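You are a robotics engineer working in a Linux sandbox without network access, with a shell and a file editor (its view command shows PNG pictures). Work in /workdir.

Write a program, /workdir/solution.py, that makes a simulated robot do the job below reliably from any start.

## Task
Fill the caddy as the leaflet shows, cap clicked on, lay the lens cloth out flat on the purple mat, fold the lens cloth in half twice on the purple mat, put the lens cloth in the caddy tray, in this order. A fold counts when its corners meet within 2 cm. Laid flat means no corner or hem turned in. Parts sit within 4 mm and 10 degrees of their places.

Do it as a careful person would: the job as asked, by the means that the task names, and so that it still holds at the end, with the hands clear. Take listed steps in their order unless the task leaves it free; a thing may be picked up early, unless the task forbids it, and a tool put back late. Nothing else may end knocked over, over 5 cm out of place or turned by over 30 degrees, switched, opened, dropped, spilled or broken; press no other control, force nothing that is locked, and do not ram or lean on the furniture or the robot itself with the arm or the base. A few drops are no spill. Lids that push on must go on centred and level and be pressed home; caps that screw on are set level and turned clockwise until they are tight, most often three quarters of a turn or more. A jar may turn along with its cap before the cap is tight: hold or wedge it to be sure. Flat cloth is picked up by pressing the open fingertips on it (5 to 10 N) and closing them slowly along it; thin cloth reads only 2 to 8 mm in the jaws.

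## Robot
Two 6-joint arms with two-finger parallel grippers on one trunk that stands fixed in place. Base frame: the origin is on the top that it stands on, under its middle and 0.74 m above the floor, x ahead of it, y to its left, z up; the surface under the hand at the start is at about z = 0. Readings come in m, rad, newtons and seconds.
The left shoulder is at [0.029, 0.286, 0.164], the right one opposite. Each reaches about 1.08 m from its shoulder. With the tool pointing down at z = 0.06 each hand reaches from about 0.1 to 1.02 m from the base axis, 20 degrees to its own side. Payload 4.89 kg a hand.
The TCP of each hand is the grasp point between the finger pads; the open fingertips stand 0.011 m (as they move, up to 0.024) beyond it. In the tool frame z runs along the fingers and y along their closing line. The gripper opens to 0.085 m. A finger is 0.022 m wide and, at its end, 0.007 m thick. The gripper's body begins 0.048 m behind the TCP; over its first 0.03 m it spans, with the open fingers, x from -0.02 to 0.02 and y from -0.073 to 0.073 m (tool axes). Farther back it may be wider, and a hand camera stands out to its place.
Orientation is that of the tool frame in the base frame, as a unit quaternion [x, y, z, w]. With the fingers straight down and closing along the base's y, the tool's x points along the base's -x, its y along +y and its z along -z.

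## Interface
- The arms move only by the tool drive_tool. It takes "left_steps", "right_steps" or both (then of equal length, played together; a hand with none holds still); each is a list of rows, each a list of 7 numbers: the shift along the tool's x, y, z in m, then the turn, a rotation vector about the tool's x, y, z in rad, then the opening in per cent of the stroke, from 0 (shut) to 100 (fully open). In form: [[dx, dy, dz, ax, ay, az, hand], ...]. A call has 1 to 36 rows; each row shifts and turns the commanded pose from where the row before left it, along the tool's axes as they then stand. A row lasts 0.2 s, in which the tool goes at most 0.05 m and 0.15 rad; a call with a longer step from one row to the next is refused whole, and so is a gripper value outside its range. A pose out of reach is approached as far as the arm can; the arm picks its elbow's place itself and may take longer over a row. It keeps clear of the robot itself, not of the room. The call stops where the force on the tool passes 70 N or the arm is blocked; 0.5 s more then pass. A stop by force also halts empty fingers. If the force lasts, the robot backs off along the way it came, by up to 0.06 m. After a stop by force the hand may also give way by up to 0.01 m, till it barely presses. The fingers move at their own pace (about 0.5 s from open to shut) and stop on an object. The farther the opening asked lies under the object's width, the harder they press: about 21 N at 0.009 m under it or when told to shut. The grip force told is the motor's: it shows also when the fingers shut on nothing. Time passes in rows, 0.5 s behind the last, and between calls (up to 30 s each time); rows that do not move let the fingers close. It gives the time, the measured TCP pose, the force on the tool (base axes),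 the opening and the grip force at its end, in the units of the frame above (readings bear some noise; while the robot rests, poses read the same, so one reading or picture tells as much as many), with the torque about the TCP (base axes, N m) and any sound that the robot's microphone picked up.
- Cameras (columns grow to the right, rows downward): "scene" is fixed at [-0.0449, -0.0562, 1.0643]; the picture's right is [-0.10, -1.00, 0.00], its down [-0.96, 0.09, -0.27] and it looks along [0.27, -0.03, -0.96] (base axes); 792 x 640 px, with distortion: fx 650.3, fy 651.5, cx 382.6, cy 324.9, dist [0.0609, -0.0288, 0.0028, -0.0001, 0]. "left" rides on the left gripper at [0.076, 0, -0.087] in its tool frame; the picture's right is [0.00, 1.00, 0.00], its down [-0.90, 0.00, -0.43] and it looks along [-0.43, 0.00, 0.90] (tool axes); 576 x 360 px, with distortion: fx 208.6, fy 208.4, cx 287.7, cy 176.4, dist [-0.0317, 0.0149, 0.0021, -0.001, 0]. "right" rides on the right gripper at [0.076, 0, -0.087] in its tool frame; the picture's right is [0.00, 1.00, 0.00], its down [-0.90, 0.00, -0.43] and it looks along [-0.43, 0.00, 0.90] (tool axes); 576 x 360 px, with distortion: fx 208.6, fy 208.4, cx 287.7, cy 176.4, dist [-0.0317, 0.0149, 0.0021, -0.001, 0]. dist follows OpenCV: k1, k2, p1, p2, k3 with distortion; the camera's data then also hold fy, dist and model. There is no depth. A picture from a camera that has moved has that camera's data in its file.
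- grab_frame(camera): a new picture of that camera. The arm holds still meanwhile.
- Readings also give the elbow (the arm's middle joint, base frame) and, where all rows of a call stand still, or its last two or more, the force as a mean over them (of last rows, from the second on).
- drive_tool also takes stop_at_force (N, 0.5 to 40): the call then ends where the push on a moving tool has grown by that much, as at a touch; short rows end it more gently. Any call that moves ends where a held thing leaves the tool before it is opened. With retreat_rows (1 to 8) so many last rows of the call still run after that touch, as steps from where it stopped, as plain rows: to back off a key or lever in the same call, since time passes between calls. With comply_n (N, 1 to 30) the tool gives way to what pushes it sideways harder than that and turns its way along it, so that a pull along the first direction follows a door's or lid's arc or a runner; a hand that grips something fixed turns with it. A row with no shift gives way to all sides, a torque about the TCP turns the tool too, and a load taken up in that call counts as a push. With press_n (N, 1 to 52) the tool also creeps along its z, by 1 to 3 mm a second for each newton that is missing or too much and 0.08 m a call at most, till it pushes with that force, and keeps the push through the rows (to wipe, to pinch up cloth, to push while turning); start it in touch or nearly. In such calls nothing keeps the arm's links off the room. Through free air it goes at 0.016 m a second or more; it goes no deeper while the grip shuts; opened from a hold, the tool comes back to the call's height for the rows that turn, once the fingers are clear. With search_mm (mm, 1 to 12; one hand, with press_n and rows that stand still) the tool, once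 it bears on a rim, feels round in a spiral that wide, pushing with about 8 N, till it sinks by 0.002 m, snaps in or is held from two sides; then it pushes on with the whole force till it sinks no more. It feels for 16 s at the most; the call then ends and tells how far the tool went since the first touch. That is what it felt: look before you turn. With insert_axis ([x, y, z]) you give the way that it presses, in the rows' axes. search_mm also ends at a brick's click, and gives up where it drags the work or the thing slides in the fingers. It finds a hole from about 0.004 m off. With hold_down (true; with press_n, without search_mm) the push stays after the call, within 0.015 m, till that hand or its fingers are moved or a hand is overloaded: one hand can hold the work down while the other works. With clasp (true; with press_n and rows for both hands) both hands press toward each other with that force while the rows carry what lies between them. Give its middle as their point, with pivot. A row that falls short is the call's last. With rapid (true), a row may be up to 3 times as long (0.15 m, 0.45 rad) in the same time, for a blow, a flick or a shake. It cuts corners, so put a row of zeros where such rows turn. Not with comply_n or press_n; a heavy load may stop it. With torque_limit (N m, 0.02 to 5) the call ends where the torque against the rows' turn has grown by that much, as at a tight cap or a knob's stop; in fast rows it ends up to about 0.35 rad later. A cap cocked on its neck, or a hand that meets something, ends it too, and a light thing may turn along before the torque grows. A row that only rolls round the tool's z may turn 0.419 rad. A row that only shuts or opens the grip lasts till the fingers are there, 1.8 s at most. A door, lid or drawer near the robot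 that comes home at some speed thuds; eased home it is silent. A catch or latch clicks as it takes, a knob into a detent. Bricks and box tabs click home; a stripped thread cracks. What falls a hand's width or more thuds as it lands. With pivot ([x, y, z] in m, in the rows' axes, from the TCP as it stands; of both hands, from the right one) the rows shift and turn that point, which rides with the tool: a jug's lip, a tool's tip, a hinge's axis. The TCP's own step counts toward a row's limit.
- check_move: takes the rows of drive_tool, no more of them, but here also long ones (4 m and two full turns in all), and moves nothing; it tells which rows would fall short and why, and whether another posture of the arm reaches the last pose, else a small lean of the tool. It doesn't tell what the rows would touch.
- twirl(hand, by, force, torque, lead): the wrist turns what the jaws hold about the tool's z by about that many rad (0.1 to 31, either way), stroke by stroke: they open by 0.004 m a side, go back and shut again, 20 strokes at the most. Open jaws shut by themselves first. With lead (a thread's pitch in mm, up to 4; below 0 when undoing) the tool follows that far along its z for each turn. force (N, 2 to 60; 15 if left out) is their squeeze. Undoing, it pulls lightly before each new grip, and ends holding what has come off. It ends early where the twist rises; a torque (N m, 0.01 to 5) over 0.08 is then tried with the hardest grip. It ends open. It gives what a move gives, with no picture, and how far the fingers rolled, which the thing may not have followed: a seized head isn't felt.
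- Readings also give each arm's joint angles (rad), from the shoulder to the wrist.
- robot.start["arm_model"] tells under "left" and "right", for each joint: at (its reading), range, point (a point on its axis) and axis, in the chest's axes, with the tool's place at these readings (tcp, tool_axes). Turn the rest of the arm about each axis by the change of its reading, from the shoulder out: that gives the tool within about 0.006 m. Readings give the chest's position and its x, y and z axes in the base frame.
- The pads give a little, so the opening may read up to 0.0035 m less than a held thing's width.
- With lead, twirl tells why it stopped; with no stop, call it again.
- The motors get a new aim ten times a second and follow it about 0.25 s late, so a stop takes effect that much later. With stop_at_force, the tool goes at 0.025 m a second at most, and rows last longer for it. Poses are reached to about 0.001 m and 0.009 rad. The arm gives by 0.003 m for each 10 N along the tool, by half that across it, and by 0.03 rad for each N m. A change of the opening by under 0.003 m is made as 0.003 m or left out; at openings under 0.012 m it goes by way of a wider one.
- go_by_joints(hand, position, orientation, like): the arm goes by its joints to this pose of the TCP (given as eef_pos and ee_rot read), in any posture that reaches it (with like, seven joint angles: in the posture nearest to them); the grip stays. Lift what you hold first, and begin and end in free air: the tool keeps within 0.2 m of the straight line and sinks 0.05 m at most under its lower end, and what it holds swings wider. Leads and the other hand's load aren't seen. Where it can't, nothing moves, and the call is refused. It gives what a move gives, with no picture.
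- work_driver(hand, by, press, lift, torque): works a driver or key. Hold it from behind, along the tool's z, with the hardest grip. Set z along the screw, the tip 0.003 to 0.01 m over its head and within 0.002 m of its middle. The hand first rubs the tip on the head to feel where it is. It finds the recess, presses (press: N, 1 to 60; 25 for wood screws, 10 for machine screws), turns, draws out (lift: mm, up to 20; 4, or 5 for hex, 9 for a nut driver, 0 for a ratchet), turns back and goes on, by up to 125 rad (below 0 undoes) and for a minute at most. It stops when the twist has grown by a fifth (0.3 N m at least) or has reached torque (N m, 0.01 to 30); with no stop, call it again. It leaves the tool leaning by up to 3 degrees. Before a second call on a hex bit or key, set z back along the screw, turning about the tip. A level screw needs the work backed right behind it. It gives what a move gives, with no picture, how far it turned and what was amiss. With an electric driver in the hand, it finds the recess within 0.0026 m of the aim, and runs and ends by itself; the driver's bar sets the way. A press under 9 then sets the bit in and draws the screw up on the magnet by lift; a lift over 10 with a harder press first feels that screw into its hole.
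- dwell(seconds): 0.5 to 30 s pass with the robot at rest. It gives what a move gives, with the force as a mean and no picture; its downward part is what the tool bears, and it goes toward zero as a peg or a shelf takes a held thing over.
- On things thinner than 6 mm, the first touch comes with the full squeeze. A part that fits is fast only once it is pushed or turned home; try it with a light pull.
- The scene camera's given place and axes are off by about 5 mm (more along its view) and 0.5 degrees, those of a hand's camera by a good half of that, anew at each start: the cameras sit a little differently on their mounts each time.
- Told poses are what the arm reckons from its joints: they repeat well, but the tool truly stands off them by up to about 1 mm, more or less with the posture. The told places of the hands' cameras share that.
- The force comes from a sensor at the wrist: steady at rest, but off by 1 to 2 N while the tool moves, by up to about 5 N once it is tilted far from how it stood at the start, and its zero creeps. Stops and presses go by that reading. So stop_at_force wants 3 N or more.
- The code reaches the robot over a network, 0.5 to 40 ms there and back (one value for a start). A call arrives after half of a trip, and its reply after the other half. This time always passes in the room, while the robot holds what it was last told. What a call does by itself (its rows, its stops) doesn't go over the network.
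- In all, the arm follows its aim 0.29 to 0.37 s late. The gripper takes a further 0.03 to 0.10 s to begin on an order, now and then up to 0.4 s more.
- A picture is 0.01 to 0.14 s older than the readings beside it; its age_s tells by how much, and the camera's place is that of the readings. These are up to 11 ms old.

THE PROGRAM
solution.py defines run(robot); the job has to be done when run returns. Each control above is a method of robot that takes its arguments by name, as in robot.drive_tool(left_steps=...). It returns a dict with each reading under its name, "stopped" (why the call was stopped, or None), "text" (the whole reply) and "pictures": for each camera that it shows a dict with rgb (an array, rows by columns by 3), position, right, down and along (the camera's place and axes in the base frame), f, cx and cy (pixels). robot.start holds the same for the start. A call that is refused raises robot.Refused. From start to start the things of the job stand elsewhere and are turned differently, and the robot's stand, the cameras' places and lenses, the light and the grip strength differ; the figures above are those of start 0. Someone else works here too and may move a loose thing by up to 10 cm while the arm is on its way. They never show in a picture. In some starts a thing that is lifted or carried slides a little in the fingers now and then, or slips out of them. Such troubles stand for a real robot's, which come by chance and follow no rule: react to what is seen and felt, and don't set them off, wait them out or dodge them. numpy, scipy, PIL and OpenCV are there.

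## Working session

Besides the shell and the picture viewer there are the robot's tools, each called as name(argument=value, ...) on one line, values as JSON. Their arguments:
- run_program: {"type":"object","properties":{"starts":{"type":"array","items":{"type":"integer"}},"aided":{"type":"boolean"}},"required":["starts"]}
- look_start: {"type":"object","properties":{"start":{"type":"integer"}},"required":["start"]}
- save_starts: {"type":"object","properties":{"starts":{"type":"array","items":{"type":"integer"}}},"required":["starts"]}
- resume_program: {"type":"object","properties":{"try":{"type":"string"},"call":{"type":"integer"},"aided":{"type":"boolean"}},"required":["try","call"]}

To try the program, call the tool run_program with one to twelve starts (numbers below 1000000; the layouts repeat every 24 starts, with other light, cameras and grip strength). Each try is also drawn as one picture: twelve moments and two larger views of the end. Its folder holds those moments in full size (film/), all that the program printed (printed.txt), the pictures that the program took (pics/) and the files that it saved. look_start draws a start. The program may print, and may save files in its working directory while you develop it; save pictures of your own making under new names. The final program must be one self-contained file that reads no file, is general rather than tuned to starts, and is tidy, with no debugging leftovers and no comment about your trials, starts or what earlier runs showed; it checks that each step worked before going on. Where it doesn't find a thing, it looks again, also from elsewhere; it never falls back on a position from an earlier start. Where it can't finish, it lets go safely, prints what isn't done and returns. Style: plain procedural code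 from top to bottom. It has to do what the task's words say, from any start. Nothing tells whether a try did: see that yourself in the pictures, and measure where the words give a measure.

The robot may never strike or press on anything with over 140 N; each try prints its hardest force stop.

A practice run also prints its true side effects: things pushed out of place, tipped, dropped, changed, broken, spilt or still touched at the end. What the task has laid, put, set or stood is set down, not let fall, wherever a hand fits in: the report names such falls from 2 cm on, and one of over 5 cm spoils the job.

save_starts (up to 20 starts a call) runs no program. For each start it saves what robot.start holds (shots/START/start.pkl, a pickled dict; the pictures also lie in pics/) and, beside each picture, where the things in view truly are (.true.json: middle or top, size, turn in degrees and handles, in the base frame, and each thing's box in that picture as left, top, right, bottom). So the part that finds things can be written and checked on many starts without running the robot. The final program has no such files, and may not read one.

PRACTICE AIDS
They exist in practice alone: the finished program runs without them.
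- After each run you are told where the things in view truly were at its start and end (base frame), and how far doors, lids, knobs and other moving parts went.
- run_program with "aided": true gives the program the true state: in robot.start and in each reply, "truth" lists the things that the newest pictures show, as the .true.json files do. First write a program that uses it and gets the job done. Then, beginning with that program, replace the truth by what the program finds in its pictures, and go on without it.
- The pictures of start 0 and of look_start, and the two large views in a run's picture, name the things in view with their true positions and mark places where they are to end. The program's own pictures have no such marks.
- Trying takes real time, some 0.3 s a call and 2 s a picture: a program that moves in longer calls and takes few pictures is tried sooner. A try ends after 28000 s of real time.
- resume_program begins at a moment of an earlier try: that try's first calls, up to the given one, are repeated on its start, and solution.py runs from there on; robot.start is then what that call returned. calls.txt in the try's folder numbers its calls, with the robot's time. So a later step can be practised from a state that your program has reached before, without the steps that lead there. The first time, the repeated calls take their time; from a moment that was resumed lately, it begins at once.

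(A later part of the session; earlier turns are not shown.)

View /workdir/view/a.png

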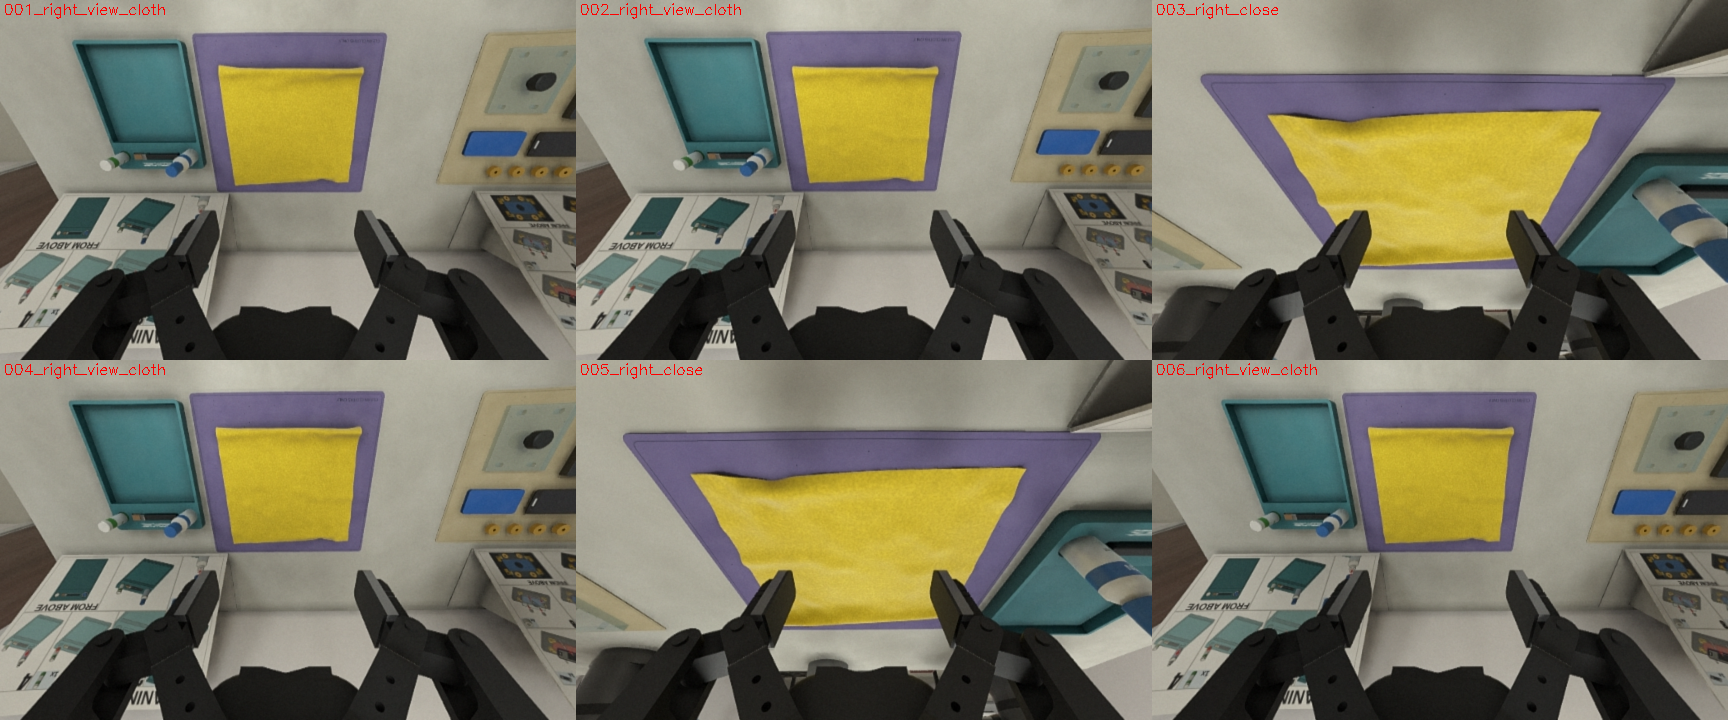

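```bash
cd /workdir; ls; wc -l src/*; cat build.sh; cat src/motion.py src/cam.py
```

```text
__pycache__
build.sh
dev.py
mont.py
multi.sh
pics
plan.py
runs
shots
solution.py
src
start0
view
   52 src/cam.py
  248 src/cloth.py
   49 src/dbg.py
   34 src/exp.py
  144 src/find.py
   46 src/head.py
  240 src/motion.py
  252 src/parts.py
  146 src/room.py
  111 src/see.py
 1322 total
#!/bin/bash
cd /workdir/src; for f in motion cam see room find parts cloth fold dbg exp; do [ -f $f.py ] && { cat $f.py; echo; }; done > ../solution.py; cd ..
if [ -n "$1" ]; then python3 - "$1" "$2" >> solution.py <<'P'
import sys,glob,base64,re
fs=sorted(glob.glob(sys.argv[1]+'/state_*.pkl'),key=lambda f:int(re.findall(r'state_(\d+)',f)[0]))
f=[f for f in fs if int(re.findall(r'state_(\d+)',f)[0])<=int(sys.argv[2])][-1]
print('_STATE = %r'%base64.b64encode(open(f,'rb').read()).decode()); print('_CALL0 = %s'%sys.argv[2])
P
fi
python3 -m py_compile solution.py
import cv2
import numpy as np
from scipy import ndimage
from scipy.optimize import least_squares
from scipy.spatial.transform import Rotation

HANDS = ("left", "right")
OTHER = {"left": "right", "right": "left"}
SIDE = {"left": 1.0, "right": -1.0}
STROKE = 0.085
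ARM_OFFSET = 0.134      # the tool stands this far beside the plane of the arm
ROLL_RANGE = 2.98
DOWN = np.diag([-1.0, 1.0, -1.0])
UP = np.array([0.0, 0.0, 1.0])

S = {}                  # the robot, its last readings and what is known of the room


class Trouble(Exception):
    """A step could not be done."""


# ---------------------------------------------------------------- geometry

def unit(v):
    v = np.asarray(v, float)
    return v / max(np.linalg.norm(v), 1e-12)


def wrap(a):
    return (a + np.pi) % (2 * np.pi) - np.pi


def way(angle):
    return np.array([np.cos(angle), np.sin(angle)])


def angle_of(v):
    return float(np.arctan2(v[1], v[0]))


def across(v):
    return np.array([-v[1], v[0]])


def at(xy, z):
    return np.array([xy[0], xy[1], z], float)


def dist(a, b):
    return float(np.linalg.norm(np.asarray(a, float) - np.asarray(b, float)))


def pose(p, heading, lean=(0.0, 0.0)):
    """A tool pose: place, the way the hand camera faces, and the way the fingers lean (rad)."""
    return np.array([p[0], p[1], p[2], heading, lean[0], lean[1]], float)


def axes_of(q):
    tilt = Rotation.from_rotvec([q[5], -q[4], 0.0])
    return (tilt * Rotation.from_rotvec([0.0, 0.0, q[3]])).as_matrix() @ DOWN


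def arm_bearing(hand, p):
    d = np.asarray(p[:2]) - S["base"][hand]
    return angle_of(d) + SIDE[hand] * np.arcsin(min(1.0, ARM_OFFSET / np.linalg.norm(d)))


def unwound(hand, q):
    """The same pose, its heading within the half turn either side of the arm's bearing."""
    q = np.array(q, float)
    bearing = arm_bearing(hand, q[:3] - 0.242 * axes_of(q)[:, 2])
    q[3] = bearing + wrap(q[3] - bearing)
    return q


def roll_of(hand, q):
    return wrap(q[3] - arm_bearing(hand, q[:3] - 0.242 * axes_of(q)[:, 2]))


# ---------------------------------------------------------------- readings and moves

def note(reply):
    S["last"] = {**S.get("last", {}), **reply}
    S["snapped"] = S.get("snapped", False) or "snap" in reply["text"].partition("heard:")[2]
    return reply


def tool_frame(hand):
    r = S["last"]
    return np.array(r[hand + "_eef_pos"]), Rotation.from_quat(r[hand + "_ee_rot"]).as_matrix()


def here(hand):
    p, m = tool_frame(hand)
    z = m[:, 2]
    lean = unit(z[:2]) * np.arccos(np.clip(-z[2], -1, 1))
    level = Rotation.from_rotvec([-lean[1], lean[0], 0.0]).as_matrix() @ m
    return unwound(hand, pose(p, angle_of(-level[:, 0]), lean))


def width(hand):
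    return S["last"][hand + "_gripper_width"]


def force(hand):
    return np.array(S["last"][hand + "_force"], float)


def rows_between(hand, poses, openings):
    p, m = tool_frame(hand)
    rows = []
    for q, opening in zip(poses, openings):
        n = axes_of(q)
        turn = Rotation.from_matrix(m.T @ n).as_rotvec()
        grip = float(np.clip(100 * opening / STROKE, 0, 100))
        rows.append([float(v) for v in (*(m.T @ (q[:3] - p)), *turn, grip)])
        p, m = q[:3], n
    return rows


def leg_rows(a, b, step):
    turn = np.hypot(b[3] - a[3], dist(a[4:], b[4:]))
    return max(1, int(np.ceil(max(dist(a[:3], b[:3]) / step, turn / min(0.14, step * 6)))))


def drive(routes, step=0.045, grip=None, hold=0, **options):
    """Lead the hands along their lists of poses, leg by leg together, and then stand for some rows."""
    tracks = {h: [here(h)] for h in routes}
    for leg in zip(*routes.values()):
        goals = {h: unwound(h, q) for h, q in zip(routes, leg)}
        n = max(leg_rows(tracks[h][-1], goals[h], step) for h in routes)
        for h in routes:
            tracks[h] += list(np.linspace(tracks[h][-1], goals[h], n + 1)[1:])
    tracks = {h: t[1:] + [t[-1]] * hold for h, t in tracks.items()}
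    for h in routes:
        if grip is not None:
            S["grip"][h] = grip[h] if isinstance(grip, dict) else grip
    total = len(next(iter(tracks.values())))
    reply = None
    for i in range(0, total, 36):
        steps = {h + "_steps": rows_between(h, t[i:i + 36], [S["grip"][h]] * 36) for h, t in tracks.items()}
        reply = note(S["robot"].drive_tool(**steps, **options))
        if reply["stopped"]:
            break
    return reply


def go(hand, *poses, **options):
    return drive({hand: list(poses)}, **options)


def still(hands, openings, **options):
    """Rows that stand still while the fingers follow the openings."""
    steps = {}
    for h in hands:
        own = openings[h] if isinstance(openings, dict) else openings
        steps[h + "_steps"] = [[0.0] * 6 + [float(np.clip(100 * o / STROKE, 0, 100))] for o in own]
        S["grip"][h] = own[-1]
    return note(S["robot"].drive_tool(**steps, **options))


def shifted(hand, d):
    q = here(hand)
    q[:3] += d
    return q


def at_height(q, z):
    q = np.array(q, float)
    q[2] = z
    return q


def shortfall(routes):
    """What the robot says against these routes, or an empty text."""
    steps = {}
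    for h, poses in routes.items():
        track = [here(h)]
        for q in poses:
            track += list(np.linspace(track[-1], unwound(h, q), 1 + min(3, 36 // len(poses)))[1:])
        steps[h + "_steps"] = rows_between(h, track[1:], [S["grip"][h]] * 36)
    text = S["robot"].check_move(**steps)["text"]
    return text if "fall short" in text else ""


def begin(robot):
    S.clear()
    S["robot"] = robot
    note(robot.start)
    S["base"] = {h: np.array([0.06, 0.42 * SIDE[h]]) for h in HANDS}
    S["mount"] = {h: np.zeros(6) for h in HANDS}
    S["gain"], S["parts"], S["feet"], S["done"] = {}, {}, {}, []
    S["grip"] = {h: STROKE if width(h) > 0.08 else (0.0 if width(h) < 0.012 else width(h)) for h in HANDS}

def detour(hand, a, b):
    """Poses from a to b that pass in front of the pole and round the arm's own base."""
    a, b = unwound(hand, a), unwound(hand, b)
    for middle, radius in ((S["base"][hand], 0.3), (np.zeros(2), 0.12)):
        run = b[:2] - a[:2]
        t = (middle - a[:2]) @ run / max(run @ run, 1e-9)
        if 0.1 < t < 0.9 and dist(a[:2] + t * run, middle) < radius - 0.01 and np.linalg.norm(run) > 0.1:
            bearings = [angle_of(q[:2] - middle) for q in (a, b)]
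            via = (a + b) / 2
            via[:2] = middle + way(np.mean(bearings)) * max(radius + 0.04, np.mean([dist(q[:2], middle) for q in (a, b)]))
            via[3] += wrap((roll_of(hand, a) + roll_of(hand, b)) / 2 - roll_of(hand, via))
            return detour(hand, a, via) + detour(hand, via, b)
    return [b]


def route_to(hand, goal, height):
    """Up to the height, across, and down to the goal."""
    start = here(hand)
    first, last = at_height(start, max(start[2], height)), at_height(goal, max(goal[2], height))
    if dist(start[:2], goal[:2]) < 0.01:
        return [last, goal] if abs(wrap(start[3] - goal[3])) > 0.1 else [goal]
    return [first] * bool(first[2] > start[2] + 0.01) + detour(hand, first, last) + [goal] * bool(last[2] > goal[2])


def travel(hand, goal, height=0.15, **options):
    return go(hand, *route_to(hand, goal, height), **options)


def park(hand):
    """Swing the arm out to its own side, as far as there is room, to leave the table to the other one."""
    goal = pose([-0.1, 0.92 * SIDE[hand], 0.42], 2.1 * SIDE[hand])
    if "mat" not in S or SIDE[hand] * (goal[1] - S["mat"][1]) > 1.05:
        goal = pose([0.48, 0.45 * SIDE[hand], 0.42], 0.2 * SIDE[hand])
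    if dist(here(hand)[:3], goal[:3]) > 0.02:
        travel(hand, goal, 0.3, step=0.049)


def in_reach(hand, xy):
    base = S["base"][hand]
    run = np.asarray(xy[:2]) - base
    past_pole = np.clip(-base @ run / (run @ run), 0, 1)
    return (0.29 < np.linalg.norm(run) < 0.87 and dist(xy[:2], S["base"][OTHER[hand]]) > 0.15
            and np.linalg.norm(base + past_pole * run) > 0.045)



# ---------------------------------------------------------------- cameras

def lens(pic):
    k = np.array([[pic["f"], 0, pic["cx"]], [0, pic.get("fy", pic["f"]), pic["cy"]], [0, 0, 1.0]])
    return k, np.asarray(pic.get("dist", np.zeros(5)), float)


def camera_axes(pic):
    return np.array([pic["right"], pic["down"], pic["along"]], float)


def project(pic, points):
    """Pixels of points in the base frame; far outside the picture for what the camera cannot see."""
    k, (k1, k2, p1, p2, k3) = lens(pic)
    c = (np.asarray(points, float) - pic["position"]) @ camera_axes(pic).T
    depth = np.maximum(c[..., 2], 1e-6)
    x, y = c[..., 0] / depth, c[..., 1] / depth
    r2 = np.minimum(x * x + y * y, 4.0)
    radial = 1 + r2 * (k1 + r2 * (k2 + r2 * k3))
    u = k[0, 0] * (x * radial + 2 * p1 * x * y + p2 * (r2 + 2 * x * x)) + k[0, 2]
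    v = k[1, 1] * (y * radial + p1 * (r2 + 2 * y * y) + 2 * p2 * x * y) + k[1, 2]
    return np.where((r2 < 4.0)[..., None], np.stack([u, v], -1), -1e4)


def rays(pic, pixels):
    k, d = lens(pic)
    pixels = np.asarray(pixels, float).reshape(-1, 1, 2)
    n = cv2.undistortPoints(pixels, k, d).reshape(-1, 2) if len(pixels) else np.zeros((0, 2))
    return np.c_[n, np.ones(len(n))] @ camera_axes(pic)


def on_level(pic, pixels, z):
    r = rays(pic, pixels)
    return (pic["position"] + r * ((z - pic["position"][2]) / r[:, 2:3]))[:, :2]


def sample(image, pixels, outside=0.0):
    uv = np.asarray(pixels, np.float32)
    return cv2.remap(image, uv[..., 0], uv[..., 1], cv2.INTER_LINEAR, borderValue=(outside,) * 4)


def plan_grid(middle, half, cell):
    xs = np.arange(-half[0], half[0], cell) + middle[0]
    ys = np.arange(-half[1], half[1], cell) + middle[1]
    return np.stack(np.meshgrid(xs, ys, indexing="ij"), -1)


def from_above(pic, image, grid, z):
    """The image as it falls on the level z, at the places of the grid."""
    return sample(image, project(pic, np.dstack([grid, np.full(grid.shape[:2], z)])))
```

```bash
cd /workdir; cat src/cloth.py; cat src/dbg.py; cat src/exp.py
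```

```text
# ---------------------------------------------------------------- seeing the cloth

CLOTH_SIDE = 0.27
TOUCH = 0.026           # height of the TCP when the shut fingertips touch the mat
STEP = 0.002            # spacing of the points of an outline


def cloth_outline(pic, z=0.004):
    """The cloth's outline in plan, anticlockwise and evenly spaced, or None."""
    grid = plan_grid(on_mat(-0.08, 0.0), (0.42, 0.5), 0.001)
    mask = largest(from_above(pic, cv2.GaussianBlur(yellow(pic), (0, 0), 0.7), grid, z) > 0.5)
    if mask.sum() < 2000:
        return None
    line = ndimage.gaussian_filter1d(outline_of(mask, grid), 1.5, axis=0, mode="wrap")
    line = line if area_of(line) > 0 else line[::-1]
    run = np.append(0, np.cumsum(np.linalg.norm(np.diff(line, axis=0, append=line[:1]), axis=1)))
    even = np.arange(0, run[-1], STEP)
    return np.stack([np.interp(even, run[:-1], line[:, k], period=run[-1]) for k in (0, 1)], -1)


def area_of(line):
    following = np.roll(line, -1, 0)
    return float(np.sum(line[:, 0] * following[:, 1] - line[:, 1] * following[:, 0]) / 2)


def tips_of(line):
    """The outline's convex corners: index, inner angle and the way inward."""
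    back, ahead = (np.roll(line, k * 15, 0) - np.roll(line, k * 3, 0) for k in (1, -1))
    angle = (np.arctan2(back[:, 1], back[:, 0]) - np.arctan2(ahead[:, 1], ahead[:, 0])) % (2 * np.pi)
    a, b = np.roll(line, 10, 0) - line, np.roll(line, -10, 0) - line
    sharp = (np.arctan2(a[:, 1], a[:, 0]) - np.arctan2(b[:, 1], b[:, 0])) % (2 * np.pi)
    peaks = np.flatnonzero((sharp == ndimage.minimum_filter1d(sharp, 21, mode="wrap")) & (sharp < 2.6))
    return [(i, angle[i], way(angle_of(ahead[i]) + angle[i] / 2)) for i in peaks]


def stand_by(hand):
    return pose([*on_mat(0.08, 0.38 * SIDE[hand]), 0.3], -1.57 if hand == "left" else 0.0)


def view_cloth():
    """With both hands off it, the cloth's outline as seen from above the mat."""
    drive({"left": [at_height(here("left"), max(0.2, here("left")[2])), stand_by("left")],
           "right": [at_height(here("right"), max(0.2, here("right")[2])), pose([*on_mat(-0.01, 0.0), 0.36], 0.0)]}, grip=STROKE)
    return cloth_outline(look("right"))


# ---------------------------------------------------------------- holding the cloth

def has_cloth(hand):
    return width(hand) > 0.0008


def pinch(goals, openings):
    """Press the fingertips on the cloth and shut them; a hand that stays empty tries again farther in."""
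    todo = {hand: q for hand, (q, _) in goals.items()}
    for _ in range(3):
        hands = list(todo)
        drive({h: [at_height(q, 0.06), at_height(q, TOUCH + 0.006)] for h, q in todo.items()}, grip=openings)
        for rows in ({h: [openings[h]] * 3 for h in hands}, {h: [0.0] * 2 for h in hands}):
            still(hands, rows, press_n=6)
        drive({h: [at_height(here(h), 0.05)] for h in hands}, hold=1)
        say("pinch")
        todo = {h: q + [*(0.005 * goals[h][1]), 0, 0, 0, 0] for h, q in todo.items() if not has_cloth(h)}
        if not todo:
            return True
        openings = {h: openings[h] + 0.006 for h in todo}
    return False


def release(hands):
    """Open the fingers, if asked while they press so that they smooth the pinch out, and rise."""
    still(hands, [0.03] * 2)
    drive({h: [shifted(h, [0, 0, 0.008])] for h in hands})
    drive({h: [shifted(h, [0, 0, 0.03]), at_height(here(h), 0.14)] for h in hands}, grip=0.04)


def fetch_heap():
    """Pinch the heap's nearest tip, and draw it out as a tail over the mat."""
    park("left")
    travel("right", pose([*on_mat(-0.1, 0.17), 0.25], 2.3), 0.2, grip=STROKE)
    line = cloth_outline(look("right"), 0.012)
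    travel("right", pose([*(line.mean(0) + [0.06, -0.01]), 0.2], 2.6), 0.2)
    line = cloth_outline(look("right"), 0.012)
    for i, angle, inward in sorted(tips_of(line), key=lambda tip: -line[tip[0]][0]):
        q = pose([*(line[i] + 0.02 * inward), TOUCH], angle_of(inward))
        if abs(roll_of("right", q)) > ROLL_RANGE - 0.1:
            q[3] += np.pi
        if shortfall({"right": [at_height(q, 0.12), q]}):
            continue
        go("right", at_height(q, 0.12), grip=0.045)
        if pinch({"right": (q, inward)}, {"right": 0.045}):
            break
    go("right", at_height(here("right"), 0.44))
    go("right", pose([*on_mat(0.0, 0.24), 0.44], 1.57 if abs(wrap(here("right")[3] - 1.57)) < 2 else 0), hold=2)
    go("right", pose([*on_mat(-0.03, -0.15), 0.035], here("right")[3]), step=0.035)
    release(["right"])
    travel("left", stand_by("left"), 0.3)


def edge_options(line):
    """Pairs of the outline's corners, best first: the more they look like the ends of one hem, the better."""
    tips, options = tips_of(line), []
    for i, first, _ in tips:
        for j, second, _ in tips:
            length = dist(line[i], line[j])
            if not 0.14 < length < 0.31:
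                continue
            arc = np.roll(line, -i, 0)[:(j - i) % len(line) + 1]
            bulge = (arc - line[i]) @ across(unit(line[i] - line[j]))
            if len(arc) * STEP > 1.6 * length:
                continue
            trailing = sorted((line[[i, j]] - line.mean(0)) @ S["trail"] - ((line - line.mean(0)) @ S["trail"]).max())
            cost = (abs(CLOTH_SIDE - length) / 0.02 + np.abs(bulge).max() / 0.012
                    + (abs(first - 1.57) + abs(second - 1.57)) / 0.5 - trailing[1] / 0.015 - trailing[0] / 0.15)
            options.append((cost, i, j, np.abs(bulge).max()))
    return sorted(options)


def inside(line, points):
    contour = line.astype(np.float32)
    return np.array([cv2.pointPolygonTest(contour, (float(x), float(y)), False) > 0 for x, y in points])


def over_mat(points, margin=0.0):
    own = placed(np.array([0, 0, -S["mat"][2]]), np.asarray(points) - S["mat"][:2])
    return np.all(np.abs(own) < S["mat"][3:5] / 2 - margin, axis=-1)


def good_footing(line, xy, heading, opening):
    """Whether both fingertips come down on the cloth, and on one level: the mat's edge is a step."""
    marks = [placed(np.array([*xy, heading]), [[s, side * (opening / 2 + t)] for s in (-0.009, -0.003, 0.003, 0.009) for t in (0.0, 0.005)])
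             for side in (-1, 1)]
    return (all(inside(line, mark).mean() >= 0.5 for mark in marks)
            and all(len({over_mat(mark, margin).any() for mark in marks}) == 1 for margin in (-0.003, 0.003)))


def corner_pinch(line, tip, along, outward, neat):
    """Where to pinch a corner, the way inward there, the heading and the opening."""
    i, angle, inward = tip
    if neat:
        kind, a, e, opening = VARIANTS[S["variant"]][:4]
        heading = {"across": angle_of(along), "along": angle_of(outward), "diag": angle_of(inward)}[kind]
        spot = line[i] + a * along - e * outward
        if over_mat(spot, 0.022):
            return spot, {"across": -outward, "along": along, "diag": inward}[kind], heading, opening
    for depth in np.arange(0.022, 0.07, 0.004):
        for turn in (0.0, 0.4, -0.4, 0.8, -0.8):
            if good_footing(line, line[i] + depth * inward, angle_of(inward) + turn, 0.032):
                return line[i] + depth * inward, inward, angle_of(inward) + turn, 0.032
    return line[i] + 0.03 * inward, inward, angle_of(inward), 0.032


def pair_at(middle, z, span, turn):
    """Poses of both hands holding the cloth between them; at turn 0 the left one is at +y."""
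    return {h: pose([*(middle + SIDE[h] * span / 2 * way(np.pi / 2 + turn)), z], S["hold"][h] + turn) for h in HANDS}


def move_pair(*stands, **options):
    return drive({h: [stand[h] for stand in stands] for h in HANDS}, **options)


def pair_now():
    a, b = here("left")[:2], here("right")[:2]
    return (a + b) / 2, dist(a, b), wrap(angle_of(a - b) - np.pi / 2)


def plan_pair(line, i, j, straight):
    """Which hand pinches which of two corners and how; gives the pinches and the way to lay, or None."""
    tips = {tip[0]: tip for tip in tips_of(line)}
    along = unit(line[j] - line[i])
    outward = -across(along)
    ends = [corner_pinch(line, tips[i], along, outward, straight), corner_pinch(line, tips[j], -along, outward, straight)]
    plans = []
    for order in (ends, ends[::-1]):
        turn = wrap(angle_of(order[0][0] - order[1][0]) - np.pi / 2)
        for flips in ((0, 0), (0, 1), (1, 0), (1, 1)):
            goals = {h: pose([*end[0], TOUCH], end[2] + np.pi * flip) for h, end, flip in zip(HANDS, order, flips)}
            rolls = [abs(roll_of(h, q) - t * turn) for h, q in goals.items() for t in (0, 1)]
            room = min(hand_clearance(q, 0.04) for q in goals.values())
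            if abs(turn) < 1.9 and max(rolls) < ROLL_RANGE - 0.15 and room > 0.005:
                cameras = np.sin(goals["right"][3] - turn) + 0.3 * np.sin(goals["left"][3] - turn)
                plans.append((abs(turn) + cameras + 0.1 * max(rolls), goals, order, turn))
    for _, goals, order, turn in sorted(plans, key=lambda plan: plan[0]):
        if not shortfall({h: [at_height(here(h), 0.2), at_height(q, 0.14), q] for h, q in goals.items()}):
            return ({h: (goals[h], end[1]) for h, end in zip(HANDS, order)}, {h: end[3] for h, end in zip(HANDS, order)},
                    np.sign(outward @ way(turn)))
    return None


VARIANTS = [("across", 0.016, 0.018, 0.022, "back"), ("across", 0.014, 0.015, 0.016, "reverse"), ("along", 0.019, 0.006, 0.022, "plain"),
            ("along", 0.019, 0.006, 0.022, "apart"), ("diag", 0.013, 0.013, 0.026, "reverse"), ("along", 0.016, 0.004, 0.016, "reverse")]


def spread(goals, openings, sense, neat):
    """Lift the cloth by two corners, draw it taut, and lay it down trailing over the mat."""
    drive({h: [at_height(here(h), 0.2), at_height(q, 0.14)] for h, (q, _) in goals.items()}, grip=openings)
    if not pinch(goals, openings):
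        return release(HANDS)
    middle, span, turn = pair_now()
    S["hold"] = {h: here(h)[3] - turn for h in HANDS}
    start = on_mat(-0.16 * sense, 0.03)
    over = (middle + on_mat(0.0, 0.03)) / 2
    move_pair(pair_at(over, 0.2, span, turn * 0.8), pair_at((over + start) / 2, 0.33, span - 0.005, turn * 0.4),
              pair_at(start, 0.33, span - 0.01, 0.0), hold=2)
    say("taut", move_pair(pair_at(start, 0.33, 0.4, 0.0), step=0.004, stop_at_force=3.0))
    span = pair_now()[1] - 0.007
    log("span %.3f" % span, force("left"), force("right"))
    if all(has_cloth(h) for h in HANDS):
        move_pair(pair_at(start, 0.33, span, 0.0))
    else:
        span = 0.24
    y = max(0.005, span / 2 - (0.125 if np.sin(S["hold"]["right"]) < 0 else 0.1))
    how = VARIANTS[S["variant"]][4] if neat else "plain"
    end = {"back": 0.122}.get(how, 0.13)
    move_pair(pair_at(on_mat(-0.16 * sense, 0.02), 0.28, span, 0.0), pair_at(on_mat(0.08 * sense, y), 0.075, span, 0.0),
              pair_at(on_mat(0.13 * sense, y), 0.06, span, 0.0), pair_at(on_mat(end * sense, y), TOUCH + 0.004, span, 0.0), step=0.025)
    say("laid")
    if how in ("reverse", "apart"):
        still(HANDS, [0.0] * 2, press_n=4)
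        still(HANDS, [0.03] * 2, press_n=4)
        if how == "apart":
            drive({h: [shifted(h, [0, SIDE[h] * 0.025, 0])] for h in HANDS}, step=0.006, press_n=4)
    release(HANDS)
    S["trail"] = np.array([-sense, 0.0])


def lay_flat():
    S["cloth_log"] = True
    fetch_heap()
    S["trail"], S["variant"], tested, last = np.array([0.0, 1.0]), int(1e4 * abs(S["mat"][2]) * 7) % 6, 0, None
    for _ in range(9):
        line = view_cloth()
        say("view"); log("area %.4f" % area_of(line))
        if last is not None:
            c = np.array(T("lens cloth")["own_corners"])[:, :2]
            log("RESULT v%d" % last, "open %.2f" % T("lens cloth")["lies_open"], "area %.3f" % (area_of(line) / 0.0729), np.round(1000 * np.linalg.norm(c - np.roll(c, 1, 0), axis=1)), "top", T("lens cloth")["top_z"], "pic", S["n"])
        if tested == 5:
            break
        tips, last = {tip[0]: tip[1] for tip in tips_of(line)}, None
        for cost, i, j, bulge in edge_options(line)[:5]:
            neat = bulge < 0.012 and dist(line[i], line[j]) > 0.245 and all(1.25 < tips[k] < 1.9 for k in (i, j))
            plan = plan_pair(line, i, j, neat)
            log("option %.1f" % cost, neat, np.round(line[i], 3), np.round(line[j], 3), "%.3f" % bulge, plan and [(np.round(q[:4], 3).tolist(), plan[1][h]) for h, (q, _) in plan[0].items()])
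            if plan:
                spread(*plan, neat)
                if neat:
                    last, tested, S["variant"] = S["variant"], tested + 1, (S["variant"] + 1) % 6
                break
import time as _time, pickle as _pickle
_T0 = _time.time()
_N = {'brush': 'dust brush', 'tube': 'swab tube', 'bottle': 'mist bottle', 'cap': 'mist bottle cap'}
_TR = {}
def log(*a):
    with open("log.txt", "a") as f: print(*a, file=f)
def T(name):
    return _TR.get(_N.get(name, name))
def keep(p, cam, tag, truth=None):
    S["n"] = S.get("n", 0) + 1
    _pickle.dump(({**p, "gain": S["gain"].get(cam, np.ones(3, np.float32)), "mount": S["mount"].get(cam)}, truth, {k: v for k, v in S["last"].items() if k not in ("pictures", "truth", "text", "arm_model")}), open("v%03d_%s_%s.pkl" % (S["n"], cam, tag or ""), "wb"))
def snap(cam, tag=None):
    S["tag"] = tag
    return look(cam) if cam != "scene" else S["robot"].grab_frame(camera=cam)["pictures"][cam]
class _Robot:
    def __init__(self, robot):
        self.r = robot; self.start = robot.start; self.Refused = robot.Refused; self.calls = 0
        for t in robot.start.get("truth", []): _TR[t["name"]] = t
    def __getattr__(self, name):
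        def call(**k):
            r = getattr(self.r, name)(**k); self.calls += 1
            for t in r.get("truth", []): _TR[t["name"]] = t
            if name == "grab_frame":
                p = r["pictures"][k["camera"]]
                if k["camera"] not in S["gain"] and k["camera"] != "scene": S["gain"][k["camera"]] = grey_gain(p)
                keep(p, k["camera"], S.pop("tag", None) or __import__("sys")._getframe(3).f_code.co_name, r.get("truth"))
            elif name == "check_move":
                if "fall short" in r["text"]: log("  check:", r["text"][:150].replace("\n", " "))
            else:
                snd = [l for l in r["text"].split("\n") if "sound" in l.lower() or "heard" in l.lower()]
                if snd or (r.get("stopped") and "stop_at_force" not in k): log("  #%d t=%.0f STOP" % (self.calls, r["time_s"]), str(r.get("stopped"))[:160], snd)
            return r
        return call
def restore():
    S.update(_pickle.loads(__import__("base64").b64decode(_STATE))); S["robot"].calls = _CALL0
def say(tag, r=None):
    _pickle.dump({k: v for k, v in S.items() if k not in ("robot", "last", "views", "n", "cloth", "grip")}, open("state_%d.pkl" % S["robot"].calls, "wb"))
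    c = T("lens cloth") if S.get("cloth_log") else None
    f = lambda v: " ".join("%.0f" % (1000 * x) for x in v)
    log("[%s] #%d t=%.0f/%.0f" % (tag, S["robot"].calls, S["last"]["time_s"], _time.time() - _T0), " | ".join("%s %s h%.1f w%.1f" % (h[0], f(here(h)[:3]), here(h)[3], 1000 * width(h)) for h in HANDS if abs(here(h)[1]) < 0.85), ((r or {}).get("stopped") or "")[:70],
        ("C " + ", ".join(f(k) for k in c["own_corners"]) + " open %.2f top %.0f" % (c["lies_open"], 1000 * c["top_z"])) if c else "")
def debug_part(name, old, place):
    t = T(name)
    if t is None or place is None: return log("part", name, old, place)
    h = [k for k in HANDS if abs(here(k)[1]) < 0.85][0]
    u = way(here(h)[3]); e = place[:2] - t["centre"][:2]
    log("part", name, "survey err", np.round(1000 * (old[:2] - t["centre"][:2]), 1), "close err along %.1f across %.1f" % (1000 * e @ u, 1000 * e @ across(u)), "yaw %.1f" % (np.degrees(place[2]) - t["yaw"]) if name == "brush" else "")




def pinch2(goals, opening):
    hands = list(goals)
    drive({h: [at_height(here(h), max(0.14, here(h)[2])), at_height(q, 0.12), at_height(q, TOUCH + 0.006)] for h, q in goals.items()}, grip=opening)
    still(hands, [opening] * 5, press_n=6)
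    log("press", [(round(1000 * here(h)[2], 1), force(h)[2]) for h in hands])
    still(hands, [0.0] * 2, press_n=6)
    drive({h: [at_height(here(h), 0.045)] for h in hands}, hold=1); say("pinch")


def run(robot):
    begin(_Robot(robot)); restore()
    try:
        view_cloth()
        pinch2({"left": pose([0.384, 0.038, TOUCH], -1.54), "right": pose([0.391, -0.209, TOUCH], -1.54)}, 0.031)
        middle, span, turn = pair_now()
        S["hold"] = {h: here(h)[3] - turn for h in HANDS}
        move_pair(pair_at(middle, 0.17, span, turn), pair_at(on_mat(0.09, 0.01), 0.17, span, 0.0), step=0.02, hold=2); say("hang")
        move_pair(pair_at(on_mat(0.09, 0.01), 0.15, span, 0.0), pair_at(on_mat(-0.04, 0.01), 0.05, span, 0.0), pair_at(on_mat(-0.06, 0.01), TOUCH + 0.004, span, 0.0), step=0.015); say("laid")
        release(HANDS)
        line = view_cloth(); say("view"); log("area %.4f" % area_of(line), line.min(0), line.max(0))
        mid = line.mean(0)
        for k in range(2):
            q = pose([line[:, 0].min() + 0.045, mid[1], TOUCH], 0.0)
            travel("right", at_height(q, TOUCH + 0.012), 0.1, grip=0.04)
            still(["right"], [0.04] * 6, press_n=4); say("press")
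            go("right", shifted("right", [-0.008, 0, 0]), step=0.004, press_n=4); say("slid")
            go("right", at_height(here("right"), 0.1)); say("up")
            travel("right", pose([line[:, 0].max() - 0.03, mid[1], 0.1], 3.14, (-0.3, 0)), 0.1, grip=STROKE); snap("right", "close")
            line = view_cloth(); say("view"); log("area %.4f" % area_of(line), line.min(0), line.max(0))
    except Trouble as e:
        print("TROUBLE", e)
    say("end")
```

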